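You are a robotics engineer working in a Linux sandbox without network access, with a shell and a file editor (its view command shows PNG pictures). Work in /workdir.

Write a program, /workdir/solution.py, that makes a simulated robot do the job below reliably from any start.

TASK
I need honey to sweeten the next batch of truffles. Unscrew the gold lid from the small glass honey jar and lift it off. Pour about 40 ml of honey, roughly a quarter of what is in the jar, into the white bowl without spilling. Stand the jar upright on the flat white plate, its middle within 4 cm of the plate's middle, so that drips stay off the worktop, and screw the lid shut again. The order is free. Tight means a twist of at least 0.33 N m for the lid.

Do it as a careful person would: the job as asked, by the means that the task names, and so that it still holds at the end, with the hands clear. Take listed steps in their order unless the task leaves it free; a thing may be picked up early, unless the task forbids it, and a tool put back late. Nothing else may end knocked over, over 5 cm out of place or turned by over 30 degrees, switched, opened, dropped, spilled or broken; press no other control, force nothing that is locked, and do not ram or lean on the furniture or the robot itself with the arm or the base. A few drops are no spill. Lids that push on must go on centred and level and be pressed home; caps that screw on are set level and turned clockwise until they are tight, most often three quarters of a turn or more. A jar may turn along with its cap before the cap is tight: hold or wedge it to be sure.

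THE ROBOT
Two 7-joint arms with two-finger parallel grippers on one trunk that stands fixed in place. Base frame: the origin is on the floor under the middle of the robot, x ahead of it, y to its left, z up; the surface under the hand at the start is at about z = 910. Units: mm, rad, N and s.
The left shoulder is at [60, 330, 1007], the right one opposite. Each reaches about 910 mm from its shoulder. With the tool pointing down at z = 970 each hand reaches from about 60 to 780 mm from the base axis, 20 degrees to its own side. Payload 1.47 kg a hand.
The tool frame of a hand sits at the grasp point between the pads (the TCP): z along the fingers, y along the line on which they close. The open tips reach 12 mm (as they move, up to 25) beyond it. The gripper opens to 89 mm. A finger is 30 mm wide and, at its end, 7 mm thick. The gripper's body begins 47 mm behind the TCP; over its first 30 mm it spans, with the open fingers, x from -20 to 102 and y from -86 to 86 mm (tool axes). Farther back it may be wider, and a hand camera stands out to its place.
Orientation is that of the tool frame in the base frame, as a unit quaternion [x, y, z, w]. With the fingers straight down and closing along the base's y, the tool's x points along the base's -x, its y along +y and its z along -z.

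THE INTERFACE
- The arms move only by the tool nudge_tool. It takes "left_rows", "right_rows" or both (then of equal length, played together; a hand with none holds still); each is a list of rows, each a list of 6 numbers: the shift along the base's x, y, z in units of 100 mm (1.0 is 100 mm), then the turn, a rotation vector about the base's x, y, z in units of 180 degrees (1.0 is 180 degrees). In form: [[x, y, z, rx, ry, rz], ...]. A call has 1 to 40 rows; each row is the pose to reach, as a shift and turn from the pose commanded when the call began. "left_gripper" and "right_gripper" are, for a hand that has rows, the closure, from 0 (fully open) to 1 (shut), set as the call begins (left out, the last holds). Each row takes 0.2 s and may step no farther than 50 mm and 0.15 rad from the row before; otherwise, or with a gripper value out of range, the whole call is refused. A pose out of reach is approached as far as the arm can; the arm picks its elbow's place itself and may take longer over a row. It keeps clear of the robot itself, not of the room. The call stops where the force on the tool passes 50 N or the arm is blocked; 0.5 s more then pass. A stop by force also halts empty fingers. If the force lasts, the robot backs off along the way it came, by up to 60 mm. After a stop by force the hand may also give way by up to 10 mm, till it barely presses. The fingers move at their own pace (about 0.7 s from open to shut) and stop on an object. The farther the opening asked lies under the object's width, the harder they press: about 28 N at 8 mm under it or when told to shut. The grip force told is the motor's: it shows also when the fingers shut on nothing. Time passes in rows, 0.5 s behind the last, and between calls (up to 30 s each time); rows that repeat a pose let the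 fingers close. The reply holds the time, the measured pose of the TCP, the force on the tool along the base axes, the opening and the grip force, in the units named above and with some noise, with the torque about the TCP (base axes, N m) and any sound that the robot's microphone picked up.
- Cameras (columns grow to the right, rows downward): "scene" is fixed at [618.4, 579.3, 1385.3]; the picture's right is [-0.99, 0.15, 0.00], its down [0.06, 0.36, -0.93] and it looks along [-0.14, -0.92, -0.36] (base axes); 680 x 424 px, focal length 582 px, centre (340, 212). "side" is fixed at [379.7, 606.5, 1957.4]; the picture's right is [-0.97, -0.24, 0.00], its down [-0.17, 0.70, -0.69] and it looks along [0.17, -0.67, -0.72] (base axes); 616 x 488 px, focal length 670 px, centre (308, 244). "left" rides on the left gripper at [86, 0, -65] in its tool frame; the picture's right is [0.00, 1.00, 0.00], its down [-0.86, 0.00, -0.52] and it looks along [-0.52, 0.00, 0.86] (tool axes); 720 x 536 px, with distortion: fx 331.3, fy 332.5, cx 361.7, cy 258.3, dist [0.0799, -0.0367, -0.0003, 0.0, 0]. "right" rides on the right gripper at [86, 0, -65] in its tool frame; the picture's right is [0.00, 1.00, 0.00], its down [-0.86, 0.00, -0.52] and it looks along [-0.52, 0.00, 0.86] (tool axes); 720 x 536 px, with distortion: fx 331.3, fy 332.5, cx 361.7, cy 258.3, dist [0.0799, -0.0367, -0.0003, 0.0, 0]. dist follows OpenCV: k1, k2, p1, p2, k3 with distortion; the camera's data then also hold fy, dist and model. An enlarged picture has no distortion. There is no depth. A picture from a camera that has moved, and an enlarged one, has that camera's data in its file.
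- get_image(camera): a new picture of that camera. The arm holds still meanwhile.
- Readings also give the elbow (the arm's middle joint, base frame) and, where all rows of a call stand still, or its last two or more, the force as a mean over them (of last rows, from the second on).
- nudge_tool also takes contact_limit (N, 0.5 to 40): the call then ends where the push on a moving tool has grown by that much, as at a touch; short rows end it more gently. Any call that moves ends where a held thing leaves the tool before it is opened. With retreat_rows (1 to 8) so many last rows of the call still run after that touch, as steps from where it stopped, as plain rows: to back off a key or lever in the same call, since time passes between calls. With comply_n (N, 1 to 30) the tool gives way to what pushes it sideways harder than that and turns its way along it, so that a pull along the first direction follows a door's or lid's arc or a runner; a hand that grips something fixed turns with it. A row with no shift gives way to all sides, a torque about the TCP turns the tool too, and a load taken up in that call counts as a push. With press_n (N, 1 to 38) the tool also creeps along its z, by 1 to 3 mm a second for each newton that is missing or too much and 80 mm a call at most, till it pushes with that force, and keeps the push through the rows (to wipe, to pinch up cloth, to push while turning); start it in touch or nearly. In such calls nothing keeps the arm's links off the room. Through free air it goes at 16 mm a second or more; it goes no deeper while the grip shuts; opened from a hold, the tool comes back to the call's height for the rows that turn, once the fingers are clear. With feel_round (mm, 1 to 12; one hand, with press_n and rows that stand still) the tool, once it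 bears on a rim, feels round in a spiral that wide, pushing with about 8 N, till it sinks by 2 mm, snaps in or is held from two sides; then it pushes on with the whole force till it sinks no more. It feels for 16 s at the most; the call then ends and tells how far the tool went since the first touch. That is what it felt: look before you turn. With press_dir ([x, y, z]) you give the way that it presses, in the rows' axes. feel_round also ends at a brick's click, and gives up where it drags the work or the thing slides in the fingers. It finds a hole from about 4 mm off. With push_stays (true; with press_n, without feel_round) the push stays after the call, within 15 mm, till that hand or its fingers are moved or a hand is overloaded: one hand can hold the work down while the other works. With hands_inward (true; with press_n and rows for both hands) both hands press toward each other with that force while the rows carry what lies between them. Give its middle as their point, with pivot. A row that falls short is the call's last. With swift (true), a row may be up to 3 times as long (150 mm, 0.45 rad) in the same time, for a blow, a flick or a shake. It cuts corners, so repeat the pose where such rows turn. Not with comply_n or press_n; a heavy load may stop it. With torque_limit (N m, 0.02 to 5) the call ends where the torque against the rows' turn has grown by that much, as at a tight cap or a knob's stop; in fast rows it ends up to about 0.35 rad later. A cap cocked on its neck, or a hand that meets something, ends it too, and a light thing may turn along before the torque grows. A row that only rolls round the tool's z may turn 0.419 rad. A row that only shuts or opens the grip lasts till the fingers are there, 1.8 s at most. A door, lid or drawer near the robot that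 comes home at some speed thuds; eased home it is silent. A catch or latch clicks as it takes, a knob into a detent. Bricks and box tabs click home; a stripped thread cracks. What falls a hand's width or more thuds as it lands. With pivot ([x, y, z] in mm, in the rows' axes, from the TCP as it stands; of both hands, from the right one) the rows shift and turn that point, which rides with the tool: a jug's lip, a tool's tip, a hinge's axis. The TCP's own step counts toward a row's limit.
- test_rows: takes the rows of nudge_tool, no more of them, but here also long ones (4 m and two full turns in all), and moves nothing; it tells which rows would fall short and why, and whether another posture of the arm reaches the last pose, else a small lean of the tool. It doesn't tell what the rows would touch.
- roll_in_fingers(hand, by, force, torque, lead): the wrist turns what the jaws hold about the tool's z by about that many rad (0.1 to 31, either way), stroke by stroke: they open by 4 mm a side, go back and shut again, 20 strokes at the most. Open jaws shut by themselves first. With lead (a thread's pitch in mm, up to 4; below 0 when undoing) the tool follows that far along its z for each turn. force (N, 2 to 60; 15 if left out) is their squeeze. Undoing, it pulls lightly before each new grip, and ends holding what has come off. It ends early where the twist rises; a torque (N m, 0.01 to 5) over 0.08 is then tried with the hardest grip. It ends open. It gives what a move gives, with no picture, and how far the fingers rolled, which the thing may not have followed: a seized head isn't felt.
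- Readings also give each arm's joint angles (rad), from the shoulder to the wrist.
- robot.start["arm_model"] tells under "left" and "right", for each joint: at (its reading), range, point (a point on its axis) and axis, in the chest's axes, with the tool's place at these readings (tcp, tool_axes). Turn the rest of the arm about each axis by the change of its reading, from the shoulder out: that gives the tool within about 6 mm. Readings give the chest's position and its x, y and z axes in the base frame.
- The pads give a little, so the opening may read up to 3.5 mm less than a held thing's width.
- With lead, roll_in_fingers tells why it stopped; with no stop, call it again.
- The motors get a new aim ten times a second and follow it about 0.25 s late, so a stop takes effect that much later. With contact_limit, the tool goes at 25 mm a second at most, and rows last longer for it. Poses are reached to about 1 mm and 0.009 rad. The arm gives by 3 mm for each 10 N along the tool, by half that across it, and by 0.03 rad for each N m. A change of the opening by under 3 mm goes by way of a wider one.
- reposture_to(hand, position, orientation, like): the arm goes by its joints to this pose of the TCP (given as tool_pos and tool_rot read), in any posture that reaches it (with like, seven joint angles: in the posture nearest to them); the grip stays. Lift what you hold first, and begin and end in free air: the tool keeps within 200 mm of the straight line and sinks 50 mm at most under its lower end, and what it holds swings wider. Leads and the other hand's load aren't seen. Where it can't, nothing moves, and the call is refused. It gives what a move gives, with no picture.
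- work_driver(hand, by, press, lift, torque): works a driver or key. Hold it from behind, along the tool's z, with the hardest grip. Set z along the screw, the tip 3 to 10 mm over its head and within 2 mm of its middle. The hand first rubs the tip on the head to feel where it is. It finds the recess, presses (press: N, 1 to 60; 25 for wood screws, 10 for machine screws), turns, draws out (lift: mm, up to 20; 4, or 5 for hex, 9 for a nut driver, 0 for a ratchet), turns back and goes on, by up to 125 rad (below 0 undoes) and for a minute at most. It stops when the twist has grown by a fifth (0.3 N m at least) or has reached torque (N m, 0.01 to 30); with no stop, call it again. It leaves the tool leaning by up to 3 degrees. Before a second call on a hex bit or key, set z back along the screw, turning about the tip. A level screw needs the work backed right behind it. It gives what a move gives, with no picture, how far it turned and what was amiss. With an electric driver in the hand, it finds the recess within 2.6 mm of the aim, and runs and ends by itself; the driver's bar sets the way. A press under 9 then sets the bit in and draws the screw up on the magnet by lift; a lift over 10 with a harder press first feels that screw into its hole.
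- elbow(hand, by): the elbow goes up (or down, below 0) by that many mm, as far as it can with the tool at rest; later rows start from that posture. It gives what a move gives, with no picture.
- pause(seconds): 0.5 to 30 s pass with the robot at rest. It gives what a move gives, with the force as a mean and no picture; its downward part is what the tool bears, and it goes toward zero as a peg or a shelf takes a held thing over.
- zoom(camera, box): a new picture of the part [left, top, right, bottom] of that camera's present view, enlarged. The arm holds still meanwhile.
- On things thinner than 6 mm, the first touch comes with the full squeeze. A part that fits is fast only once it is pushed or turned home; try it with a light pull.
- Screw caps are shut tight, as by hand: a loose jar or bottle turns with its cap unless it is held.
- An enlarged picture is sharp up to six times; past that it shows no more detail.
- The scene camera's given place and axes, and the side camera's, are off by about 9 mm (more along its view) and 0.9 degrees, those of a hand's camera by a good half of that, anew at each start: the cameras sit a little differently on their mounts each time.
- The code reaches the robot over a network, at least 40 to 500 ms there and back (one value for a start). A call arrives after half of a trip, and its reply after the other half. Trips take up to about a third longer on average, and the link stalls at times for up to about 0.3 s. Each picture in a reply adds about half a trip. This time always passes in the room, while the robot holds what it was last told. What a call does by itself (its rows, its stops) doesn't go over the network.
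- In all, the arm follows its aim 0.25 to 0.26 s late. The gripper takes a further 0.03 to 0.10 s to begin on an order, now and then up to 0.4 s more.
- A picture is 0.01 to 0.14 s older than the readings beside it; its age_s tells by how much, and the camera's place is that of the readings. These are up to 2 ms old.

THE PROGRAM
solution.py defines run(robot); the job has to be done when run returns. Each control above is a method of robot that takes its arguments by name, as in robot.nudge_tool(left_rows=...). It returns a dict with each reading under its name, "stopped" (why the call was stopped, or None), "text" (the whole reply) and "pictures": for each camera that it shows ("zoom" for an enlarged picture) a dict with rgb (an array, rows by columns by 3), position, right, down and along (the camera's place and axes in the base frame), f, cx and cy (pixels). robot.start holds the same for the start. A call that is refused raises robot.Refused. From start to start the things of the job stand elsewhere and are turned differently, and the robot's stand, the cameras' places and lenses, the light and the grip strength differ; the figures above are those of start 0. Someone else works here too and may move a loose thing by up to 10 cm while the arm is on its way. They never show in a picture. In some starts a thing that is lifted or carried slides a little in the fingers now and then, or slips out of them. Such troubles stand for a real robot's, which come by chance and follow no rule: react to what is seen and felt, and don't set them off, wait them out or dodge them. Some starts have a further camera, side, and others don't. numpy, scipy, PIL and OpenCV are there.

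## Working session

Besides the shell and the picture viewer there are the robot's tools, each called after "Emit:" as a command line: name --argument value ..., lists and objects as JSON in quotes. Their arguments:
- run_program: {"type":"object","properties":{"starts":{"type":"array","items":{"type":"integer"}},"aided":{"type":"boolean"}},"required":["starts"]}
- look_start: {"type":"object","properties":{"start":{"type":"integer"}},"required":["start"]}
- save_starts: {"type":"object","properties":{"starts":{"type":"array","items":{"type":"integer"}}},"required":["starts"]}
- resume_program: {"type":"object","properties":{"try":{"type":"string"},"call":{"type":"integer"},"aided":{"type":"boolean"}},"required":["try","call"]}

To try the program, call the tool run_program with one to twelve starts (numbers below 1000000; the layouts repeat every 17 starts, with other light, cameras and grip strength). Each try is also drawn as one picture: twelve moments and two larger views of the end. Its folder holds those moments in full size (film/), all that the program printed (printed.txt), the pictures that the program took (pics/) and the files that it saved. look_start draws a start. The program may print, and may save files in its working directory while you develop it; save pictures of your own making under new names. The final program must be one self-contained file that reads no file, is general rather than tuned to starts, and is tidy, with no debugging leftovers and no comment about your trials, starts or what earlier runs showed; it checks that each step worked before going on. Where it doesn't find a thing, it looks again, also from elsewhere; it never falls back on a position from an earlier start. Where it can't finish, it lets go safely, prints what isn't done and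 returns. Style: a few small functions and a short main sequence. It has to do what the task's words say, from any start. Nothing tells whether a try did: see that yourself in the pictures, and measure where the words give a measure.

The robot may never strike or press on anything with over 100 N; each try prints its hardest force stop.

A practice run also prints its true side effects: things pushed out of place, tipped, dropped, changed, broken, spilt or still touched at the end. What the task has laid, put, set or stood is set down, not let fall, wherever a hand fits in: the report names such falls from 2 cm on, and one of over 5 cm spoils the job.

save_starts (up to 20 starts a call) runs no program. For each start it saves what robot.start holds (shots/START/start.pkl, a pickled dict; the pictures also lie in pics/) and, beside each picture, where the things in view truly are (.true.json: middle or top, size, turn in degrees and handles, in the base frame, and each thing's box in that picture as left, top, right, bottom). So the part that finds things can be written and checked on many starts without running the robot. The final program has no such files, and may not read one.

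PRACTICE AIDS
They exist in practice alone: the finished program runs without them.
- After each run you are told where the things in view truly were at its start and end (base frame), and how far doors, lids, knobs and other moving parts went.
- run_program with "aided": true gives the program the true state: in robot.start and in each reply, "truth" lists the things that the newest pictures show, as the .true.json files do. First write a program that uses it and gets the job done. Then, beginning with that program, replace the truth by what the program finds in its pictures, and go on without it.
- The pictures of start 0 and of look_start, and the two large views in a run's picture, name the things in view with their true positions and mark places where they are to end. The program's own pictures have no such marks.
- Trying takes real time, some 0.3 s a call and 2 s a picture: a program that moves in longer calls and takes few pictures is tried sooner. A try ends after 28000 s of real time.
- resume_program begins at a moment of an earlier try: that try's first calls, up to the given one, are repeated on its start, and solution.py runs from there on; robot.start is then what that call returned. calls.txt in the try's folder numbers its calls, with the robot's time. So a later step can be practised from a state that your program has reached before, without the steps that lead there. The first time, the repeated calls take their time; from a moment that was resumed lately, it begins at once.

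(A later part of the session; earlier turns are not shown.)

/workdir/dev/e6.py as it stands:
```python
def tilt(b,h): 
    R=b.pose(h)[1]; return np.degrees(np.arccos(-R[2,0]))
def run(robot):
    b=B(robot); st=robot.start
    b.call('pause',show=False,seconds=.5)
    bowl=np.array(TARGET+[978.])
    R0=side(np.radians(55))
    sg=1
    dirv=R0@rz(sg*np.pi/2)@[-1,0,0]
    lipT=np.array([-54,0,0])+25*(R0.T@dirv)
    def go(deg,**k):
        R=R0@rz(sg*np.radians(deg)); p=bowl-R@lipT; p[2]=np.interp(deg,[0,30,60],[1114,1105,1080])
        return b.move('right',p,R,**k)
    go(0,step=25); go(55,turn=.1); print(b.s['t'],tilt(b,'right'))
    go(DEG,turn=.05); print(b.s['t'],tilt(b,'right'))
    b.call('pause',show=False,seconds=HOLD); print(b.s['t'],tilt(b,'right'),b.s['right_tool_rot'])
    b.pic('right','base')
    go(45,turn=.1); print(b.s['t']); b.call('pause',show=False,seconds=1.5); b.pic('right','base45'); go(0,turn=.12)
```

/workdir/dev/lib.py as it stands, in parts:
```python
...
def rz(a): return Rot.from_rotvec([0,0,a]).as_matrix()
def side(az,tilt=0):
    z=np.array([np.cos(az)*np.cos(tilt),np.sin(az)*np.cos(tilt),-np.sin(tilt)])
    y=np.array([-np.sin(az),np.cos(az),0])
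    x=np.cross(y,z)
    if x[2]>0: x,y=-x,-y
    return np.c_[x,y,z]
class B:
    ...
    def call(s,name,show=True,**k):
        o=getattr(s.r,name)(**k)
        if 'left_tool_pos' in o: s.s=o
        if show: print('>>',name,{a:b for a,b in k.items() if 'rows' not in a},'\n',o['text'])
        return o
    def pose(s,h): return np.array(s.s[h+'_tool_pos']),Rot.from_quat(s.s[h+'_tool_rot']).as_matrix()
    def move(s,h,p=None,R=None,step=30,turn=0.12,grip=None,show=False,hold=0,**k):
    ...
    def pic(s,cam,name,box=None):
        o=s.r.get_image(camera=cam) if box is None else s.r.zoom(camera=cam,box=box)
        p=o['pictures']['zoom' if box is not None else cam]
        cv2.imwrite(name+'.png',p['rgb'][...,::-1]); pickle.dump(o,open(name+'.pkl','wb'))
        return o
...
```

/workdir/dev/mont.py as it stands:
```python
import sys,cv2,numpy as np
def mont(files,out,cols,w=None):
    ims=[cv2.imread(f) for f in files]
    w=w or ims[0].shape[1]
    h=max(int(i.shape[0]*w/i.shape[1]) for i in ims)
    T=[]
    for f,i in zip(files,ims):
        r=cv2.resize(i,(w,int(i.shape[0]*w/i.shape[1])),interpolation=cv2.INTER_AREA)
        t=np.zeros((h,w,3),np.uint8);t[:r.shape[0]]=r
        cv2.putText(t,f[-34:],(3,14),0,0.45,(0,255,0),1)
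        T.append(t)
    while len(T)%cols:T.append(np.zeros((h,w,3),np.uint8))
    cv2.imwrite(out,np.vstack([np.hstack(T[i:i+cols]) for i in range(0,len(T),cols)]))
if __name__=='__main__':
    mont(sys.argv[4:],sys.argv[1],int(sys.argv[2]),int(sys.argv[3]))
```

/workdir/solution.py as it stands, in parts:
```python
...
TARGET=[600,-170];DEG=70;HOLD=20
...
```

```bash
cd /workdir; (cat dev/lib.py; echo "TARGET=[600,-170];DEG=70;HOLD=20"; cat dev/e6.py) > solution.py
```

```text
(no output)
```

Emit:
resume_program --try "runs/005_start0" --call 16

```text
start 0: the program ran to its end; ended at 75 s after 10 calls; force stops 0; side effects: spilled 10 ml or g; honey jar is still touched; honey jar/cap is still touched; something was spilt; picture: runs/009_start0/film.png
truly, at the start (base frame, mm): honey jar middle [549.0, -85.0, 958.0], turned 98.0 degrees; cereal bowl middle [729.0, -58.0, 944.0], turned -101.0 degrees; side plate top [621.0, -382.0, 916.0], turned 32.0 degrees; lid middle [549.0, -85.0, 1002.0], turned 98.0 degrees; food processor dial middle [148.0, -529.0, 981.0], turned to 0.0 degrees (shut 0.0, open 60.0); side plate middle [621.0, -382.0, 920.0], turned 32.0 degrees
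truly, at the end (base frame, mm): honey jar middle [580.0, -156.0, 1123.0], turned 84.0 degrees; cereal bowl middle [729.0, -58.0, 944.0], turned -101.0 degrees; side plate top [621.0, -382.0, 916.0], turned 32.0 degrees; lid middle [399.0, 200.0, 1237.0], turned 49.0 degrees; side plate middle [621.0, -382.0, 920.0], turned 32.0 degrees
truly, parts that move: food processor dial turns from 0 (shut) to 60 (open) degrees: 0 at the start, 0 to 0 on the way, 0 at the end
46.1 54.880476984307975
48.0 70.06188662397719
68.6 70.06188662397719 [0.093, 0.7, 0.628, 0.327]
70.8
```

```bash
cd /workdir; python3 dev/mont.py dev/m.png 3 640 runs/00[789]*/base.png runs/00[789]*/base45.png runs/007*/film/11* runs/008*/film/11* runs/009*/film/11*
```

```text
(no output)
```

View /workdir/dev/m.png

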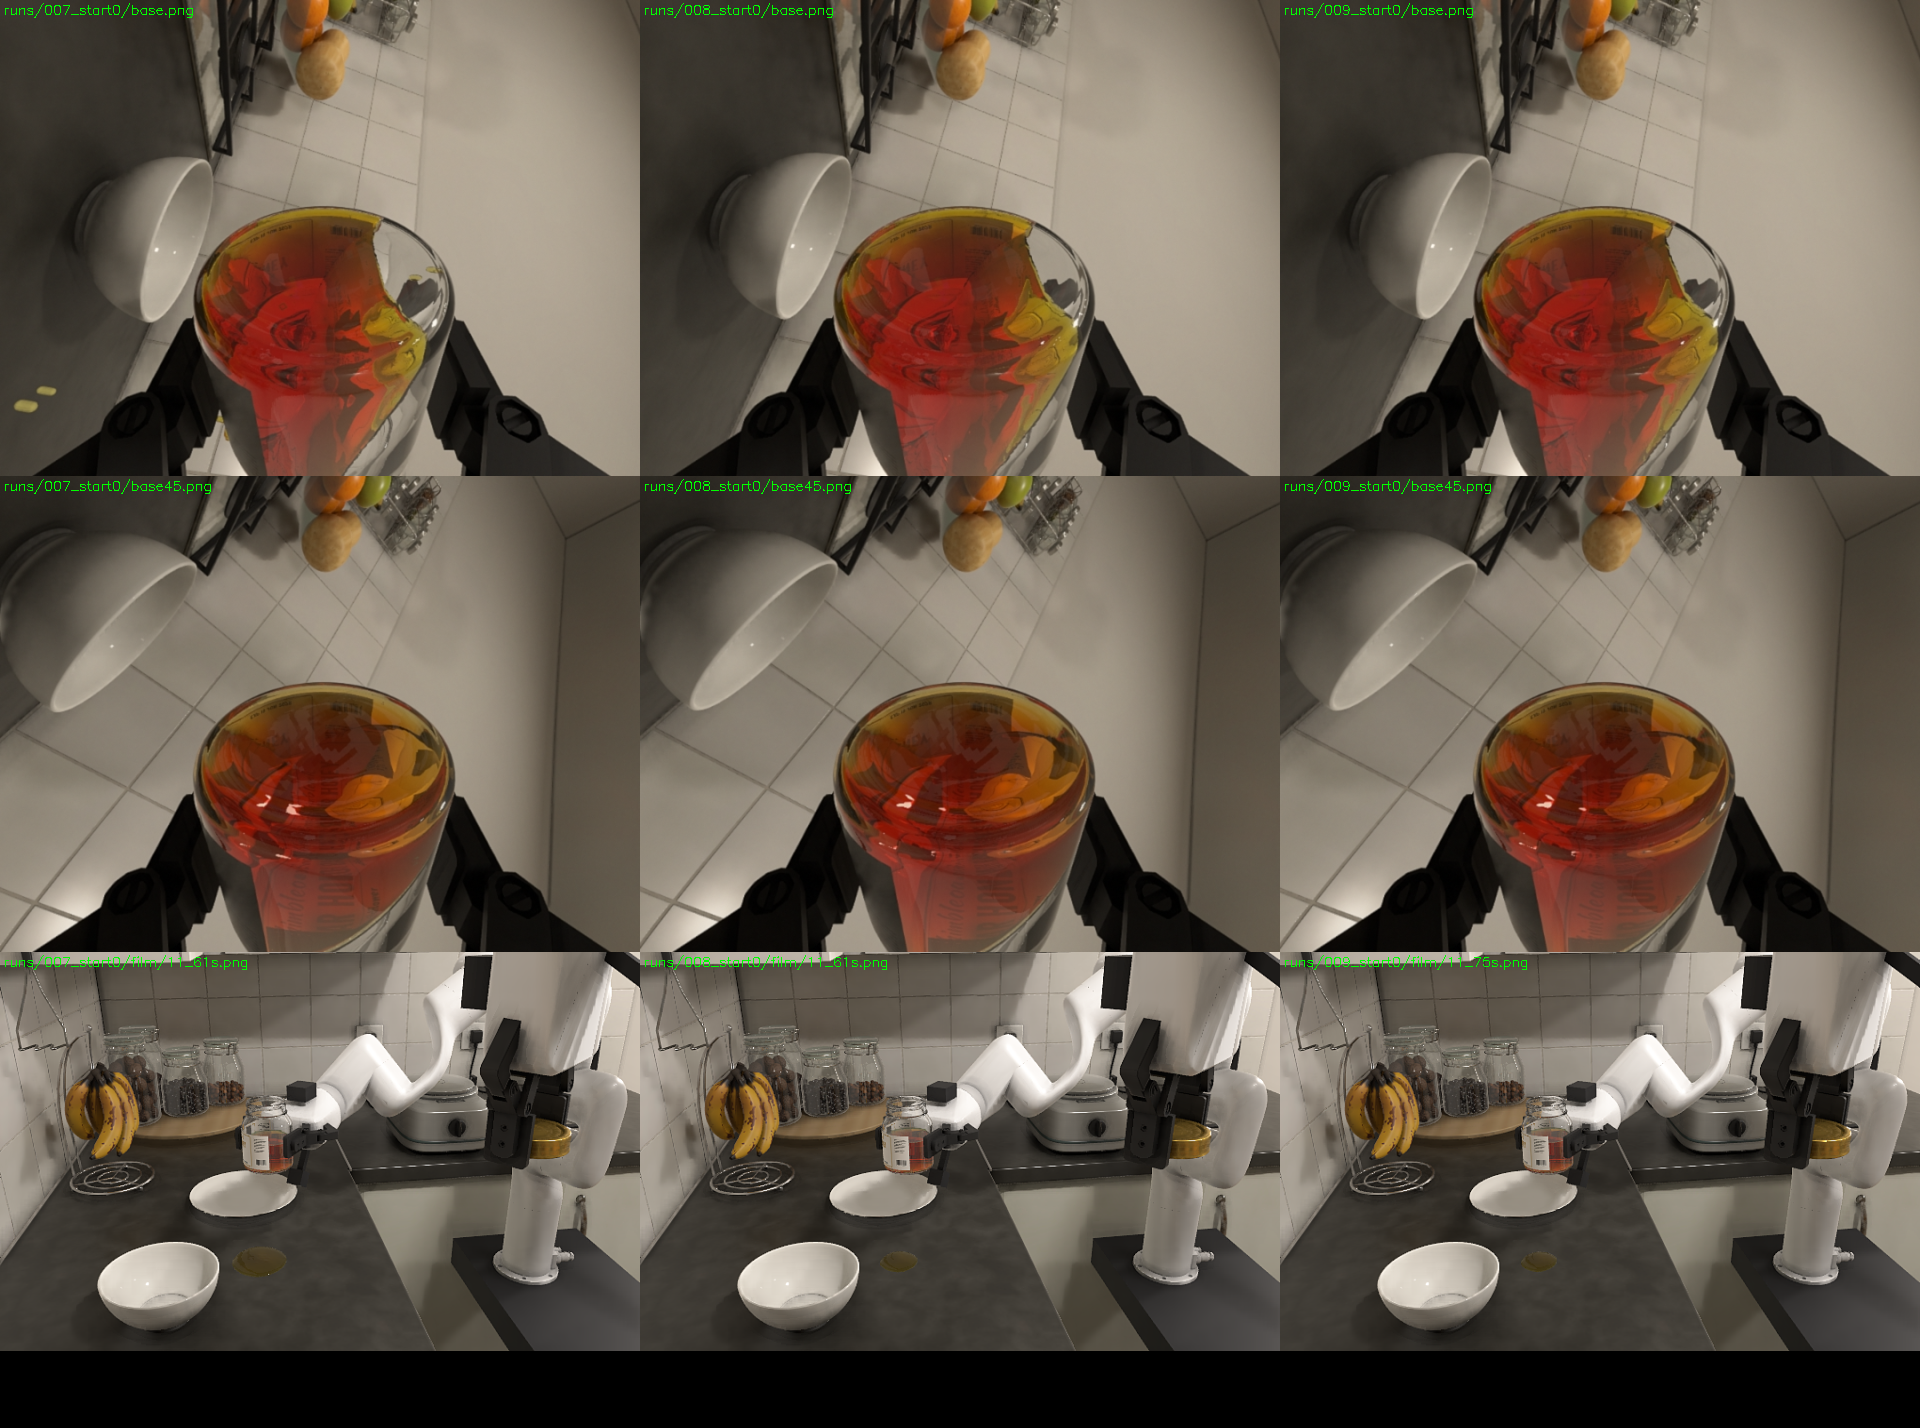

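```bash
cd /workdir; (cat dev/lib.py; echo "TARGET=[600,-170];DEG=74.5;HOLD=4"; cat dev/e6.py) > solution.py
```

```text
(no output)
```

Emit:
resume_program --try "runs/005_start0" --call 16

```text
start 0: the program ran to its end; ended at 60 s after 10 calls; force stops 0; side effects: spilled 22 ml or g; honey jar is still touched; honey jar/cap is still touched; something was spilt; picture: runs/010_start0/film.png
truly, at the start (base frame, mm): honey jar middle [549.0, -85.0, 958.0], turned 98.0 degrees; cereal bowl middle [729.0, -58.0, 944.0], turned -101.0 degrees; side plate top [621.0, -382.0, 916.0], turned 32.0 degrees; lid middle [549.0, -85.0, 1002.0], turned 98.0 degrees; food processor dial middle [148.0, -529.0, 981.0], turned to 0.0 degrees (shut 0.0, open 60.0); side plate middle [621.0, -382.0, 920.0], turned 32.0 degrees
truly, at the end (base frame, mm): honey jar middle [580.0, -156.0, 1123.0], turned 84.0 degrees; cereal bowl middle [729.0, -58.0, 944.0], turned -101.0 degrees; side plate top [621.0, -382.0, 916.0], turned 32.0 degrees; lid middle [399.0, 200.0, 1237.0], turned 49.0 degrees; side plate middle [621.0, -382.0, 920.0], turned 32.0 degrees
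truly, parts that move: food processor dial turns from 0 (shut) to 60 (open) degrees: 0 at the start, 0 to 0 on the way, 0 at the end
46.1 54.880476984307975
48.1 74.52098529569656
52.8 74.52098529569656 [0.12, 0.696, 0.64, 0.302]
55.2
```

```bash
cd /workdir; (cat dev/lib.py; echo "TARGET=[600,-170];DEG=115;HOLD=5"; cat dev/e6.py) > solution.py
```

```text
(no output)
```

Emit:
resume_program --try "runs/005_start0" --call 16

```text
start 0: the program ran to its end; ended at 64 s after 10 calls; force stops 0; side effects: spilled 135 ml or g; honey jar is still touched; honey jar/cap is still touched; something was spilt; picture: runs/011_start0/film.png
truly, at the start (base frame, mm): honey jar middle [549.0, -85.0, 958.0], turned 98.0 degrees; cereal bowl middle [729.0, -58.0, 944.0], turned -101.0 degrees; side plate top [621.0, -382.0, 916.0], turned 32.0 degrees; lid middle [549.0, -85.0, 1002.0], turned 98.0 degrees; food processor dial middle [148.0, -529.0, 981.0], turned to 0.0 degrees (shut 0.0, open 60.0); side plate middle [621.0, -382.0, 920.0], turned 32.0 degrees
truly, at the end (base frame, mm): honey jar middle [581.0, -155.0, 1122.0], turned 83.0 degrees; cereal bowl middle [729.0, -58.0, 944.0], turned -101.0 degrees; side plate top [621.0, -382.0, 916.0], turned 32.0 degrees; lid middle [399.0, 200.0, 1237.0], turned 49.0 degrees; side plate middle [621.0, -382.0, 920.0], turned 32.0 degrees
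truly, parts that move: food processor dial turns from 0 (shut) to 60 (open) degrees: 0 at the start, 0 to 0 on the way, 0 at the end
45.3 54.7646725100667
50.6 115.24511947264259
56.2 115.24511947264259 [0.355, 0.612, 0.704, 0.06]
59.8
```

```bash
cd /workdir; python3 - <<'E'
import cv2,glob,numpy as np
rows=[]
for n in ('008','007','010','011'):
    R=glob.glob(f'runs/{n}*')[0]
    a=cv2.imread(R+'/base.png')[200:536,150:570]; b=cv2.imread(R+'/base45.png')[200:536,150:570]
    fs=sorted(glob.glob(R+'/film/*'));print([f.split('/')[-1] for f in fs])
    c=cv2.imread(fs[-1]); c1=cv2.resize(c[130:230,230:355],(420,336),interpolation=cv2.INTER_CUBIC); c2=cv2.resize(c[270:390,200:350],(420,336),interpolation=cv2.INTER_CUBIC)
    r=np.hstack([a,b,c1,c2]); cv2.putText(r,n,(3,20),0,0.7,(0,255,0),2); rows.append(r)
cv2.imwrite('dev/m.png',np.vstack(rows))
E
```

```text
['00_37s.png', '01_37s.png', '02_43s.png', '03_43s.png', '04_43s.png', '05_55s.png', '06_55s.png', '07_61s.png', '08_61s.png', '09_61s.png', '10_61s.png', '11_61s.png']
['00_37s.png', '01_37s.png', '02_43s.png', '03_43s.png', '04_43s.png', '05_55s.png', '06_55s.png', '07_61s.png', '08_61s.png', '09_61s.png', '10_61s.png', '11_61s.png']
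['00_37s.png', '01_37s.png', '02_43s.png', '03_43s.png', '04_43s.png', '05_53s.png', '06_53s.png', '07_60s.png', '08_60s.png', '09_60s.png', '10_60s.png', '11_60s.png']
['00_37s.png', '01_37s.png', '02_43s.png', '03_43s.png', '04_51s.png', '05_51s.png', '06_56s.png', '07_56s.png', '08_62s.png', '09_62s.png', '10_64s.png', '11_64s.png']
```

View /workdir/dev/m.png

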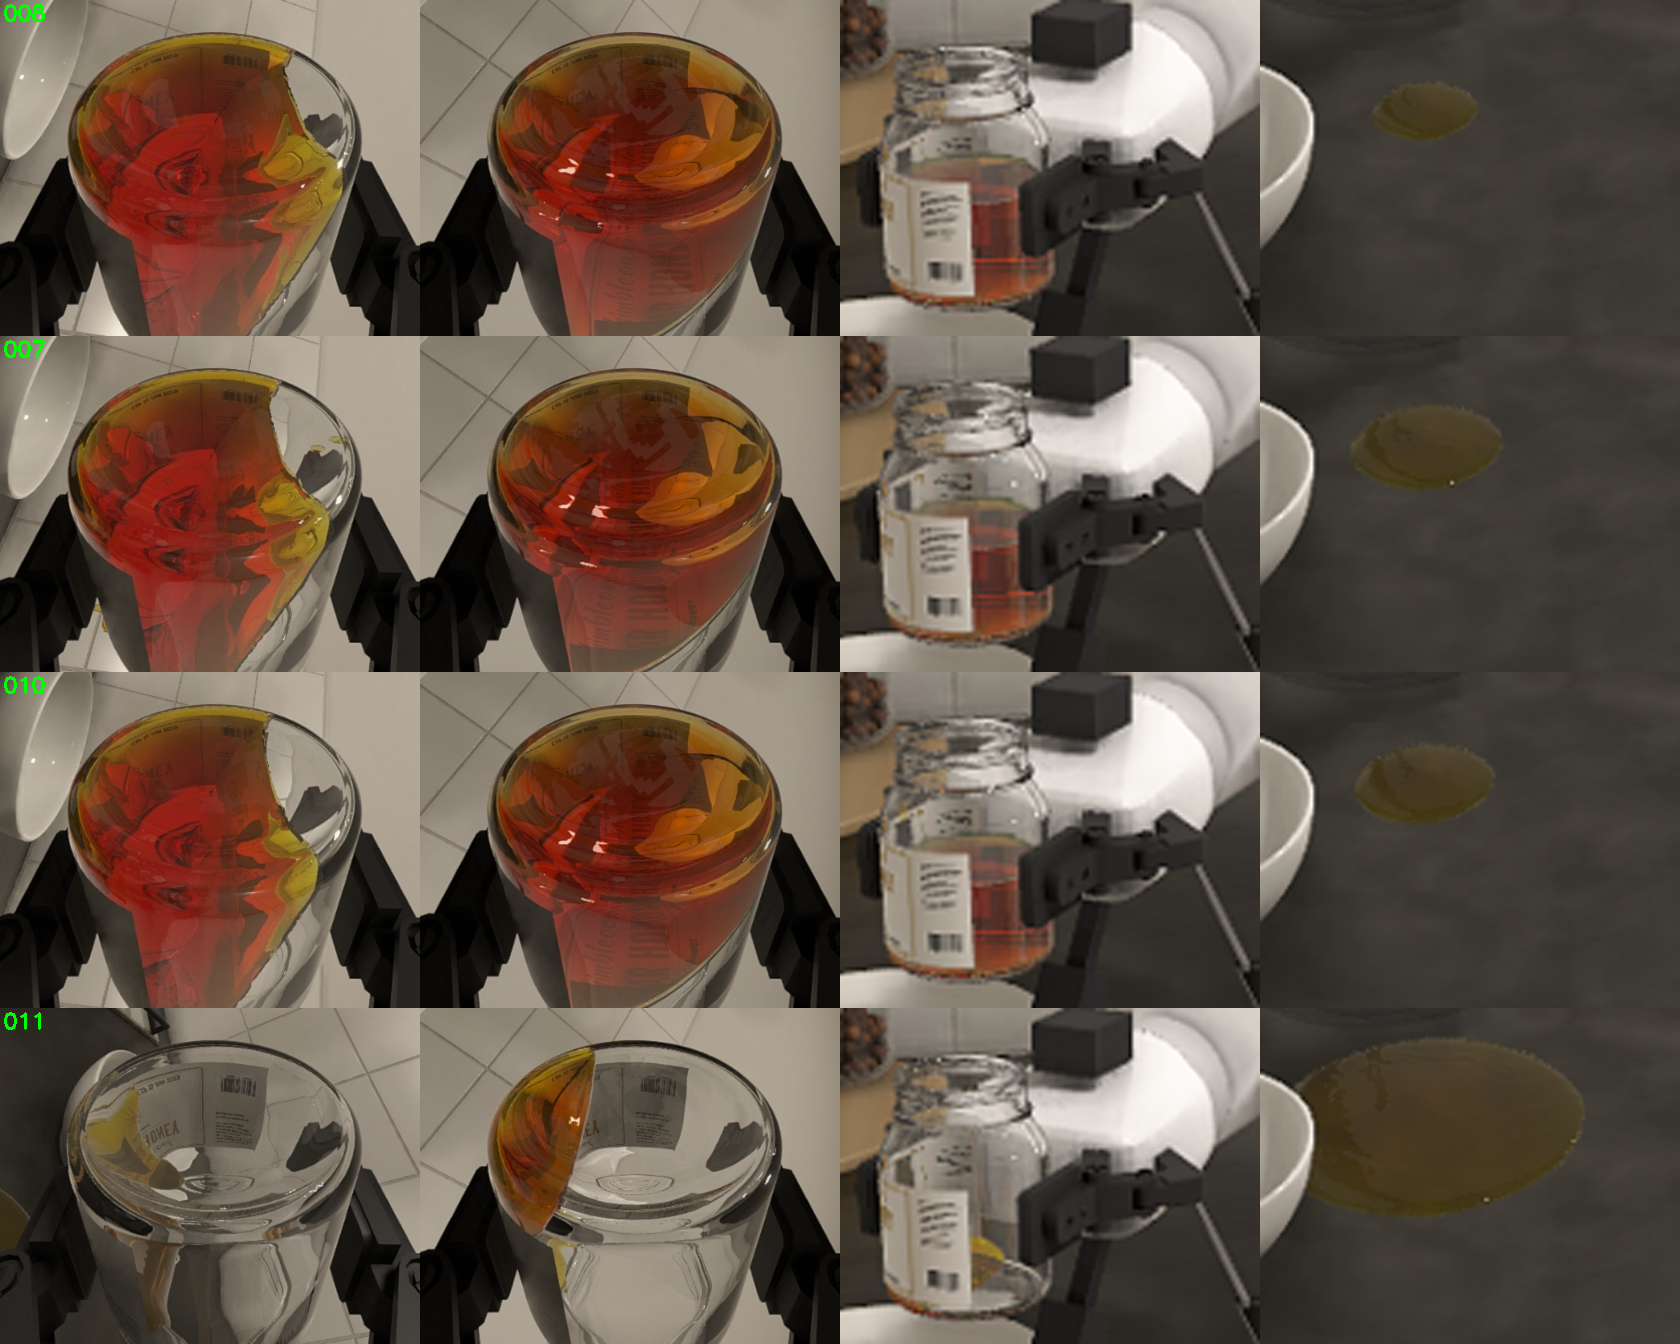

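```bash
cd /workdir; cat > dev/ov.py <<'E'
import numpy as np,cv2,pickle,sys
def project(c,X):
    d=np.asarray(X,float)-c['position']; z=d@c['along']; x=d@c['right']/z; y=d@c['down']/z
    if 'dist' in c:
        k=c['dist'];r2=x*x+y*y;s=1+k[0]*r2+k[1]*r2*r2; x,y=x*s,y*s
    return np.stack([c['cx']+c['f']*x,c['cy']+c.get('fy',c['f'])*y],-1)
def circle(c,img,ctr,r,col,k=1,off=(0,0),R=np.eye(3)):
    a=np.linspace(0,2*np.pi,90)
    P=project(c,ctr+(R@np.c_[r*np.cos(a),r*np.sin(a),0*a].T).T)
    for p in P: cv2.circle(img,tuple(np.round((p+off)*k).astype(int)),1,col,-1)
E
python3 - <<'E'
import sys;sys.path.insert(0,'dev')
from ov import *
out=[]
for n in ('before','after'):
    o=pickle.load(open(f'runs/006_start0/{n}.pkl','rb'));c=o['pictures']['zoom']
    img=cv2.resize(c['rgb'][...,::-1],None,fx=2.5,fy=2.5,interpolation=cv2.INTER_CUBIC)
    print(o['truth'][0],c['f'],c['cx'],c['cy'],c['position'],c['along'])
    out.append(img[60:1040,480:1300])
cv2.imwrite('dev/m.png',np.hstack(out))
E
```

```text
{'name': 'honey jar', 'centre': [709.0, -41.0, 1124.0], 'size': [70.0, 70.0, 96.0], 'yaw': 79.0, 'tilt': 0, 'foot_top_z': [1076.0, 1172.0]} 1668.7 802.7 100.3 [ 618.4  579.3 1385.3] [-0.143  -0.9217 -0.3607]
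{'name': 'honey jar', 'centre': [711.0, -42.0, 1122.0], 'size': [70.0, 70.0, 96.0], 'yaw': 79.0, 'tilt': 0, 'foot_top_z': [1074.0, 1171.0]} 1668.7 802.7 100.3 [ 618.4  579.3 1385.3] [-0.143  -0.9217 -0.3607]
```

View /workdir/dev/m.png

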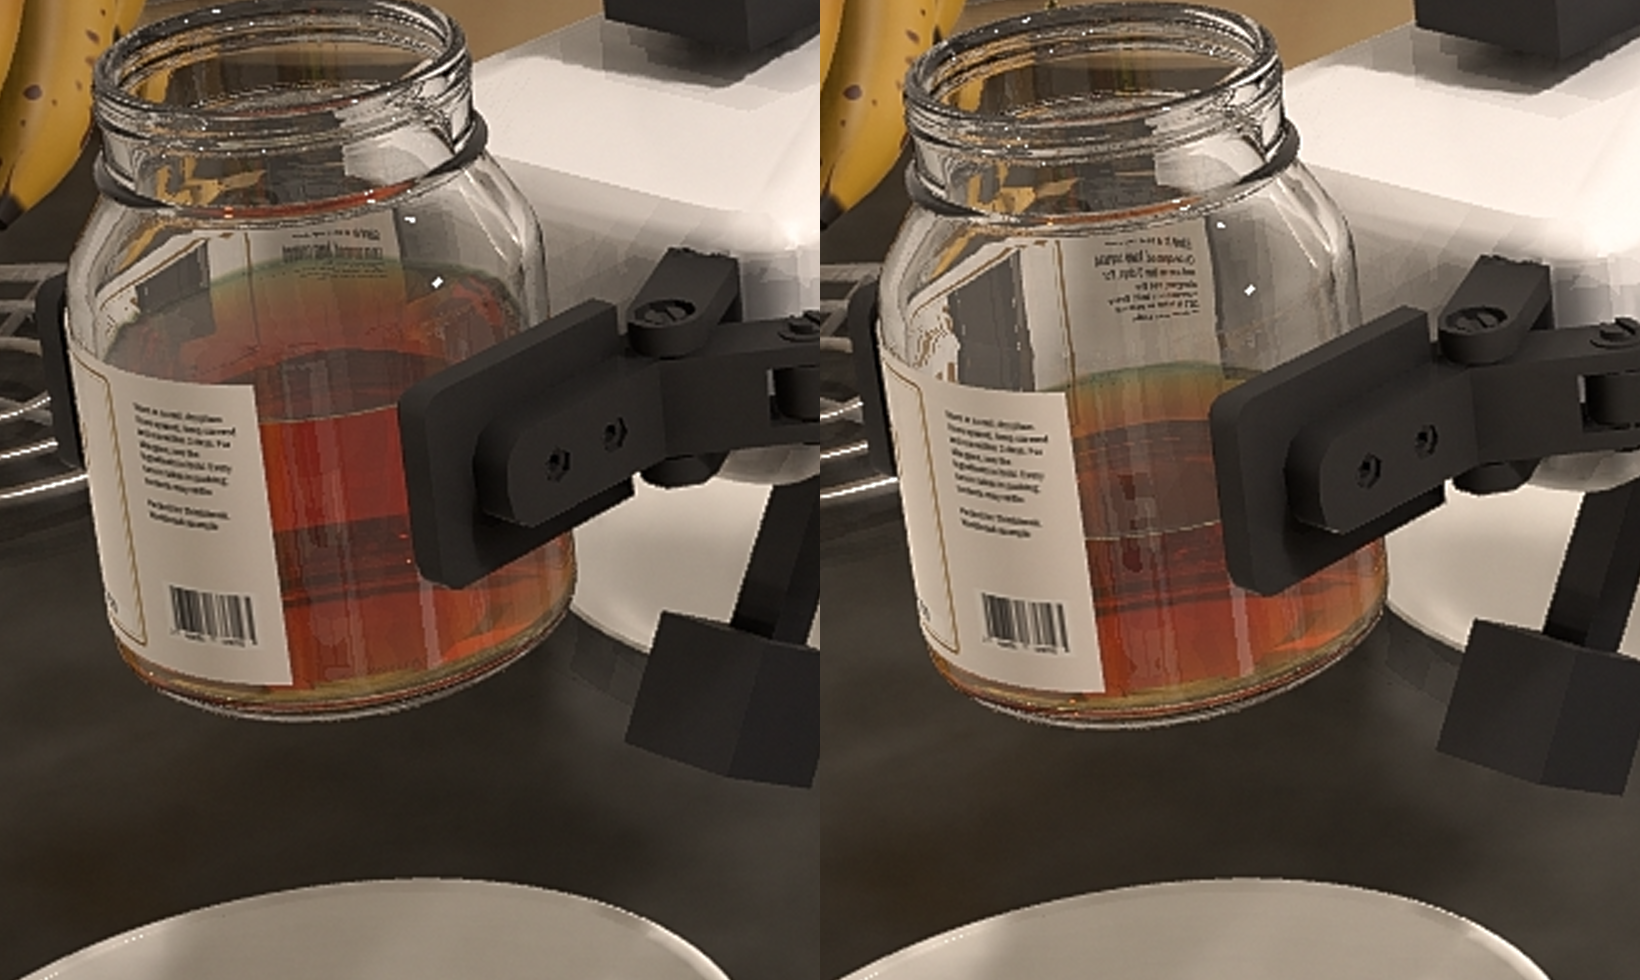

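View /workdir/runs/006_start0/puddlez.png

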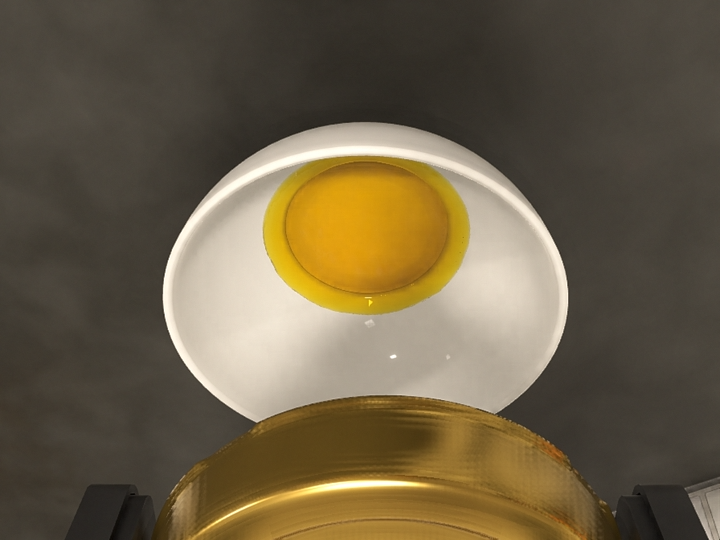

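```bash
cd /workdir; python3 - <<'E'
import numpy as np
z=np.linspace(4,96,369)
for rin,rn in((33,25),(32.5,24.5),(33,26)):
    r=np.interp(z,[4,7,62,70,78,96],[rin-3,rin,rin,rin-2.5,rn,rn])
    V0=np.trapezoid(np.pi*r**2*(z<51),z)/1e3
    print(rin,rn,'V0',V0)
    for th in (62,64,66,68,70,71.8,74.5,76,78,80):
        o=[]
        for h in (0,1,2,4):
            s=-rn+h+(96-z)/np.tan(np.radians(th)); u=np.clip(-s/r,-1,1)
            V=np.trapezoid(r*r*(np.arccos(u)-u*np.sqrt(1-u*u)),z)/1e3
            o.append(round(V0-V,1))
        print('  ',th,o,'s base',round(-rn+92/np.tan(np.radians(th)),1))
E
```

```text
33 25 V0 159.46380697925304
   62 [np.float64(15.9), np.float64(11.0), np.float64(6.0), np.float64(-3.8)] s base 23.9
   64 [np.float64(26.9), np.float64(21.9), np.float64(16.8), np.float64(6.7)] s base 19.9
   66 [np.float64(37.7), np.float64(32.7), np.float64(27.6), np.float64(17.3)] s base 16.0
   68 [np.float64(48.5), np.float64(43.4), np.float64(38.3), np.float64(28.0)] s base 12.2
   70 [np.float64(59.0), np.float64(54.0), np.float64(48.9), np.float64(38.5)] s base 8.5
   71.8 [np.float64(68.2), np.float64(63.2), np.float64(58.2), np.float64(47.8)] s base 5.2
   74.5 [np.float64(81.6), np.float64(76.7), np.float64(71.7), np.float64(61.5)] s base 0.5
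   76 [np.float64(88.7), np.float64(83.9), np.float64(79.0), np.float64(68.9)] s base -2.1
   78 [np.float64(98.0), np.float64(93.3), np.float64(88.5), np.float64(78.6)] s base -5.4
   80 [np.float64(106.8), np.float64(102.3), np.float64(97.7), np.float64(87.9)] s base -8.8
32.5 24.5 V0 154.65510854908172
   62 [np.float64(13.0), np.float64(8.2), np.float64(3.4), np.float64(-6.3)] s base 24.4
   64 [np.float64(23.7), np.float64(18.8), np.float64(13.9), np.float64(4.0)] s base 20.4
   66 [np.float64(34.4), np.float64(29.4), np.float64(24.4), np.float64(14.3)] s base 16.5
   68 [np.float64(44.9), np.float64(40.0), np.float64(34.9), np.float64(24.7)] s base 12.7
   70 [np.float64(55.3), np.float64(50.3), np.float64(45.3), np.float64(35.1)] s base 9.0
   71.8 [np.float64(64.4), np.float64(59.5), np.float64(54.5), np.float64(44.2)] s base 5.7
   74.5 [np.float64(77.5), np.float64(72.7), np.float64(67.8), np.float64(57.7)] s base 1.0
   76 [np.float64(84.6), np.float64(79.9), np.float64(75.0), np.float64(65.0)] s base -1.6
   78 [np.float64(93.8), np.float64(89.2), np.float64(84.4), np.float64(74.6)] s base -4.9
   80 [np.float64(102.5), np.float64(98.1), np.float64(93.4), np.float64(83.8)] s base -8.3
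33 26 V0 159.46380697925304
   62 [np.float64(20.0), np.float64(15.1), np.float64(10.1), np.float64(0.1)] s base 22.9
   64 [np.float64(31.1), np.float64(26.1), np.float64(21.0), np.float64(10.8)] s base 18.9
   66 [np.float64(42.1), np.float64(37.0), np.float64(31.9), np.float64(21.5)] s base 15.0
   68 [np.float64(52.8), np.float64(47.8), np.float64(42.6), np.float64(32.2)] s base 11.2
   70 [np.float64(63.3), np.float64(58.3), np.float64(53.2), np.float64(42.8)] s base 7.5
   71.8 [np.float64(72.5), np.float64(67.5), np.float64(62.5), np.float64(52.1)] s base 4.2
   74.5 [np.float64(85.8), np.float64(81.0), np.float64(76.0), np.float64(65.8)] s base -0.5
   76 [np.float64(92.9), np.float64(88.2), np.float64(83.3), np.float64(73.2)] s base -3.1
   78 [np.float64(102.0), np.float64(97.4), np.float64(92.7), np.float64(82.8)] s base -6.4
   80 [np.float64(110.8), np.float64(106.3), np.float64(101.7), np.float64(92.1)] s base -9.8
```

```bash
cd /workdir; cat > dev/e7.py <<'E'
def tilt(b,h): 
    R=b.pose(h)[1]; return np.degrees(np.arccos(-R[2,0]))
def run(robot):
    b=B(robot); st=robot.start
    b.move('left',[400,200,1250],step=45)
    b.call('pause',show=False,seconds=.5)
    bowl=np.array(TARGET+[978.])
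    R0=side(np.radians(55))
    sg=1
    dirv=R0@rz(sg*np.pi/2)@[-1,0,0]
    lipT=np.array([-54,0,0])+25*(R0.T@dirv)
    def go(deg,**k):
        R=R0@rz(sg*np.radians(deg)); p=bowl-R@lipT; p[2]=np.interp(deg,[0,30,60],[1114,1105,1080])
        return b.move('right',p,R,**k)
    go(0,step=25); go(55,turn=.1); print(b.s['t'],tilt(b,'right'))
    go(DEG,turn=.05); print(b.s['t'],tilt(b,'right'))
    for i,h in enumerate(HOLD):
        b.call('pause',show=False,seconds=h); print(b.s['t'],tilt(b,'right'),b.s['right_tool_rot'])
        b.pic('right',f'base{i}'); b.pic('scene',f'lip{i}',[190,150,330,340])
    go(45,turn=.1); print(b.s['t']); b.call('pause',show=False,seconds=1.5); b.pic('right','base45'); go(0,turn=.12)
E
(cat dev/lib.py; echo "TARGET=[600,-170];DEG=74.5;HOLD=[1,2.4,3,4]"; cat dev/e7.py) > solution.py
```

```text
(no output)
```

Emit:
resume_program --try "runs/005_start0" --call 15

```text
start 0: the program ran to its end; ended at 70 s after 21 calls; force stops 0; side effects: spilled 23 ml or g; honey jar is still touched; honey jar/cap is still touched; something was spilt; picture: runs/012_start0/film.png
truly, at the start (base frame, mm): honey jar middle [549.0, -85.0, 958.0], turned 98.0 degrees; cereal bowl middle [729.0, -58.0, 944.0], turned -101.0 degrees; side plate top [621.0, -382.0, 916.0], turned 32.0 degrees; lid middle [549.0, -85.0, 1002.0], turned 98.0 degrees; food processor dial middle [148.0, -529.0, 981.0], turned to 0.0 degrees (shut 0.0, open 60.0); side plate middle [621.0, -382.0, 920.0], turned 32.0 degrees
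truly, at the end (base frame, mm): honey jar middle [581.0, -156.0, 1123.0], turned 84.0 degrees; cereal bowl middle [729.0, -58.0, 944.0], turned -101.0 degrees; side plate top [621.0, -382.0, 916.0], turned 32.0 degrees; lid middle [399.0, 200.0, 1237.0], turned 49.0 degrees; side plate middle [621.0, -382.0, 920.0], turned 32.0 degrees; spark button middle [485.0, 299.0, 920.0], slid to -0.0 (shut 0.0, open 3.0); front right hob knob middle [487.0, 363.0, 927.0], turned to 0.0 degrees (shut 0.0, open 160.0); small burner cap middle [615.0, 294.0, 938.0], turned -90.0 degrees; back right hob knob middle [487.0, 419.0, 927.0], turned to 0.0 degrees (shut 0.0, open 160.0); back left hob knob middle [487.0, 475.0, 927.0], turned to 0.0 degrees (shut 0.0, open 160.0)
truly, parts that move: food processor dial turns from 0 (shut) to 60 (open) degrees: 0 at the start, 0 to 0 on the way, 0 at the end; spark button slides from 0 (shut) to 3 (open) mm: -0 at the start, -0 to -0 on the way, -0 at the end; front right hob knob turns from 0 (shut) to 160 (open) degrees: 0 at the start, 0 to 0 on the way, 0 at the end; back right hob knob turns from 0 (shut) to 160 (open) degrees: 0 at the start, 0 to 0 on the way, 0 at the end; back left hob knob turns from 0 (shut) to 160 (open) degrees: 0 at the start, 0 to 0 on the way, 0 at the end
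45.9 55.03969237765296
48.0 74.29935455436198
49.7 74.29935455436198 [0.118, 0.698, 0.639, 0.302]
53.3 74.29935455436198 [0.118, 0.698, 0.639, 0.302]
57.6 74.29935455436198 [0.118, 0.698, 0.639, 0.302]
62.8 74.29935455436198 [0.118, 0.698, 0.639, 0.302]
65.2
```

```bash
cd /workdir; R=$(ls -d runs/*|tail -1); python3 dev/mont.py dev/m.png 4 480 $R/base?.png $R/lip?.png $R/base45.png runs/010*/base.png runs/010*/base45.png $R/film/11*
```

```text
(no output)
```

View /workdir/dev/m.png

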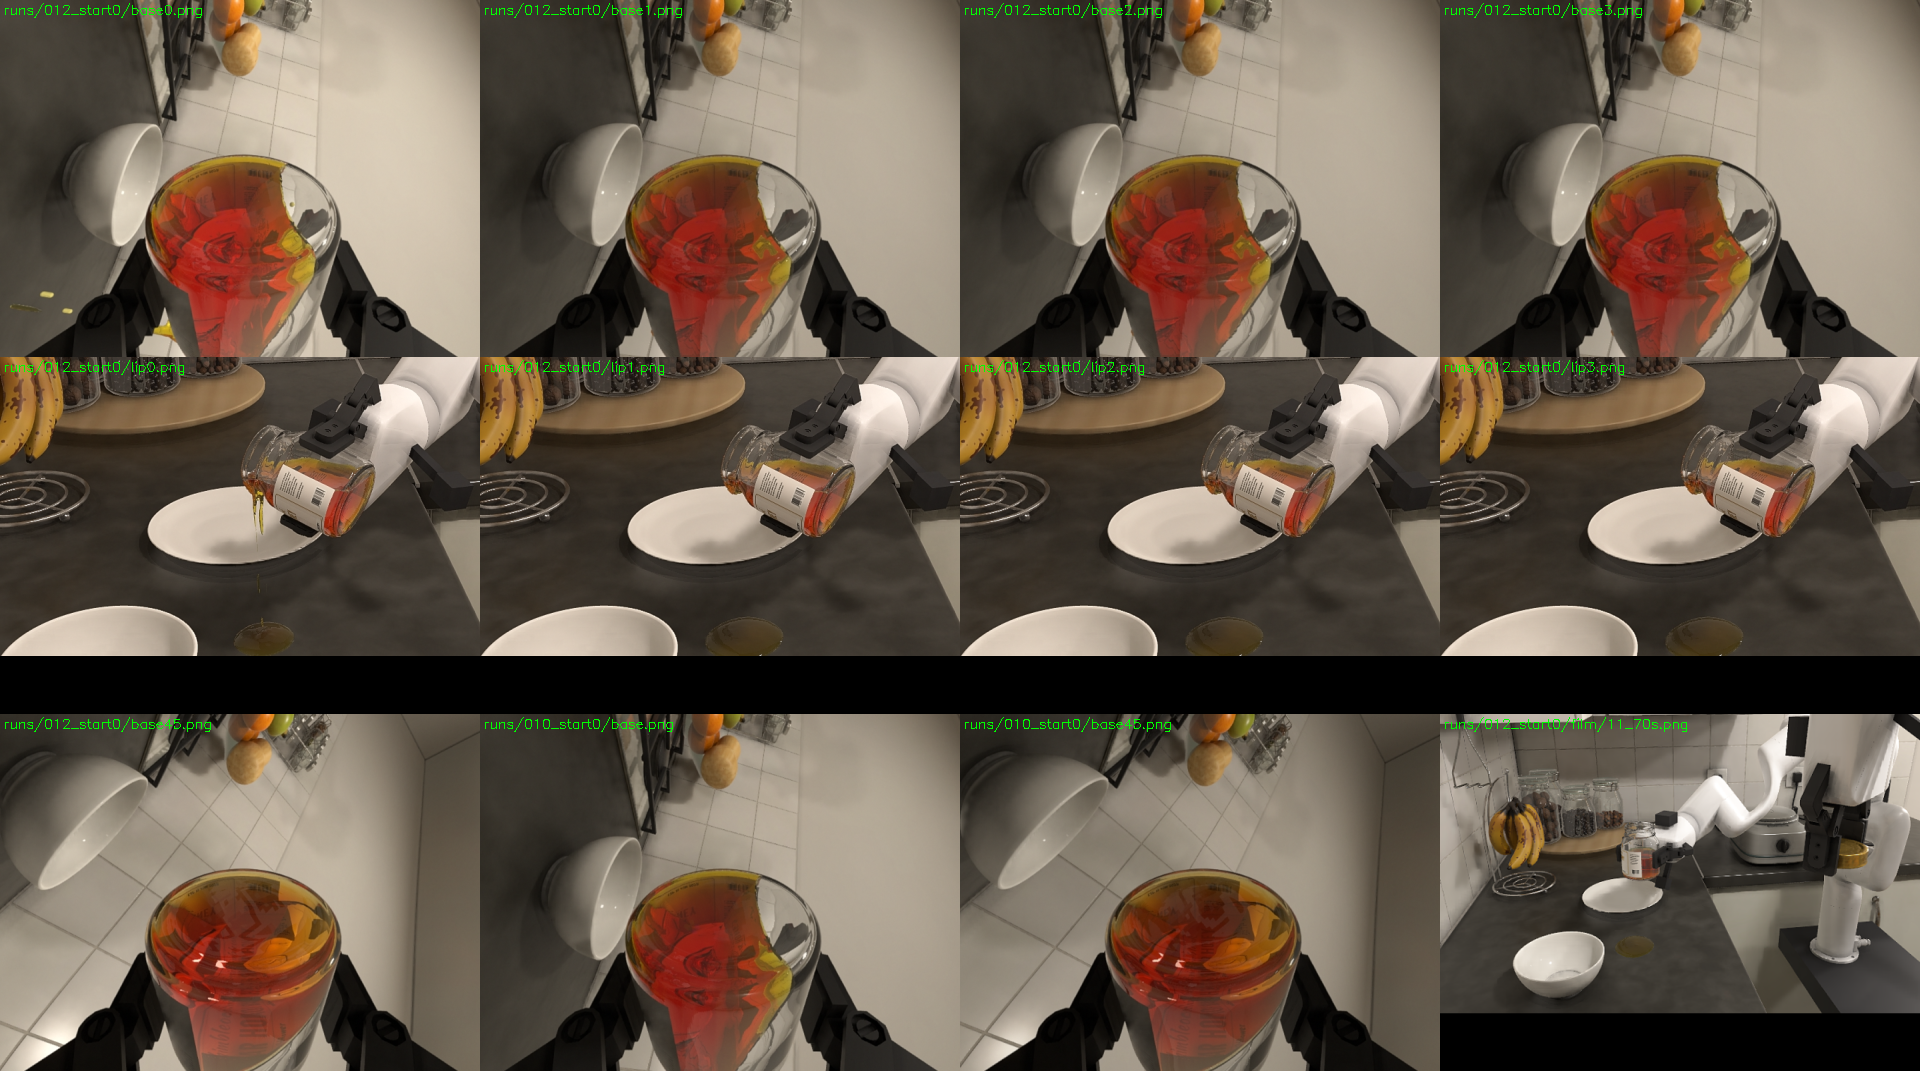

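```bash
cd /workdir; python3 - <<'E'
import sys;sys.path.insert(0,'dev')
from ov import *
out=[]
for n in ('mouth','mouth2'):
    o=pickle.load(open(f'runs/003_start0/{n}.pkl','rb'));c=o['pictures']['right']
    t=o['truth'][0];print(t)
    k=4;img=cv2.resize(c['rgb'][...,::-1],None,fx=k,fy=k,interpolation=cv2.INTER_CUBIC)
    foot=np.array(t['centre'])-[0,0,48]
    circle(c,img,foot+[0,0,96],27,(0,255,0),k)
    for h,col in((51,(255,255,0)),(40,(255,0,255)),(30,(0,255,255))): circle(c,img,foot+[0,0,h],33,col,k)
    out.append(img[130*k:330*k,270*k:470*k])
o=pickle.load(open(f'runs/003_start0/mouth2.pkl','rb'));c=o['pictures']['right']
k=5;img=cv2.resize(c['rgb'][...,::-1],None,fx=k,fy=k,interpolation=cv2.INTER_CUBIC)
circle(c,img,np.array([729,-58,978.]),75,(0,255,0),k);circle(c,img,np.array([729,-58,922.]),34,(255,0,0),k)
a=img[250*k:410*k,160*k:320*k]
o=pickle.load(open(f'runs/006_start0/puddlez.pkl','rb'));c=o['pictures']['zoom']
k=1.7;img=cv2.resize(c['rgb'][...,::-1],None,fx=k,fy=k,interpolation=cv2.INTER_CUBIC)
circle(c,img,np.array([729,-58,978.]),75,(0,255,0),k);circle(c,img,np.array([729,-58,922.]),34,(255,0,0),k);circle(c,img,np.array([729,-58,930.]),44,(255,0,255),k)
b=img[50:850,220:1020]
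cv2.imwrite('dev/m.png',np.vstack([np.hstack(out),np.hstack([a,b])]))
E
```

```text
{'name': 'honey jar', 'centre': [471.0, -71.0, 1120.0], 'size': [70.0, 70.0, 96.0], 'yaw': 99.0, 'tilt': 0, 'foot_top_z': [1072.0, 1169.0]}
{'name': 'honey jar', 'centre': [471.0, -71.0, 1120.0], 'size': [70.0, 70.0, 96.0], 'yaw': 98.0, 'tilt': 0, 'foot_top_z': [1072.0, 1168.0]}
```

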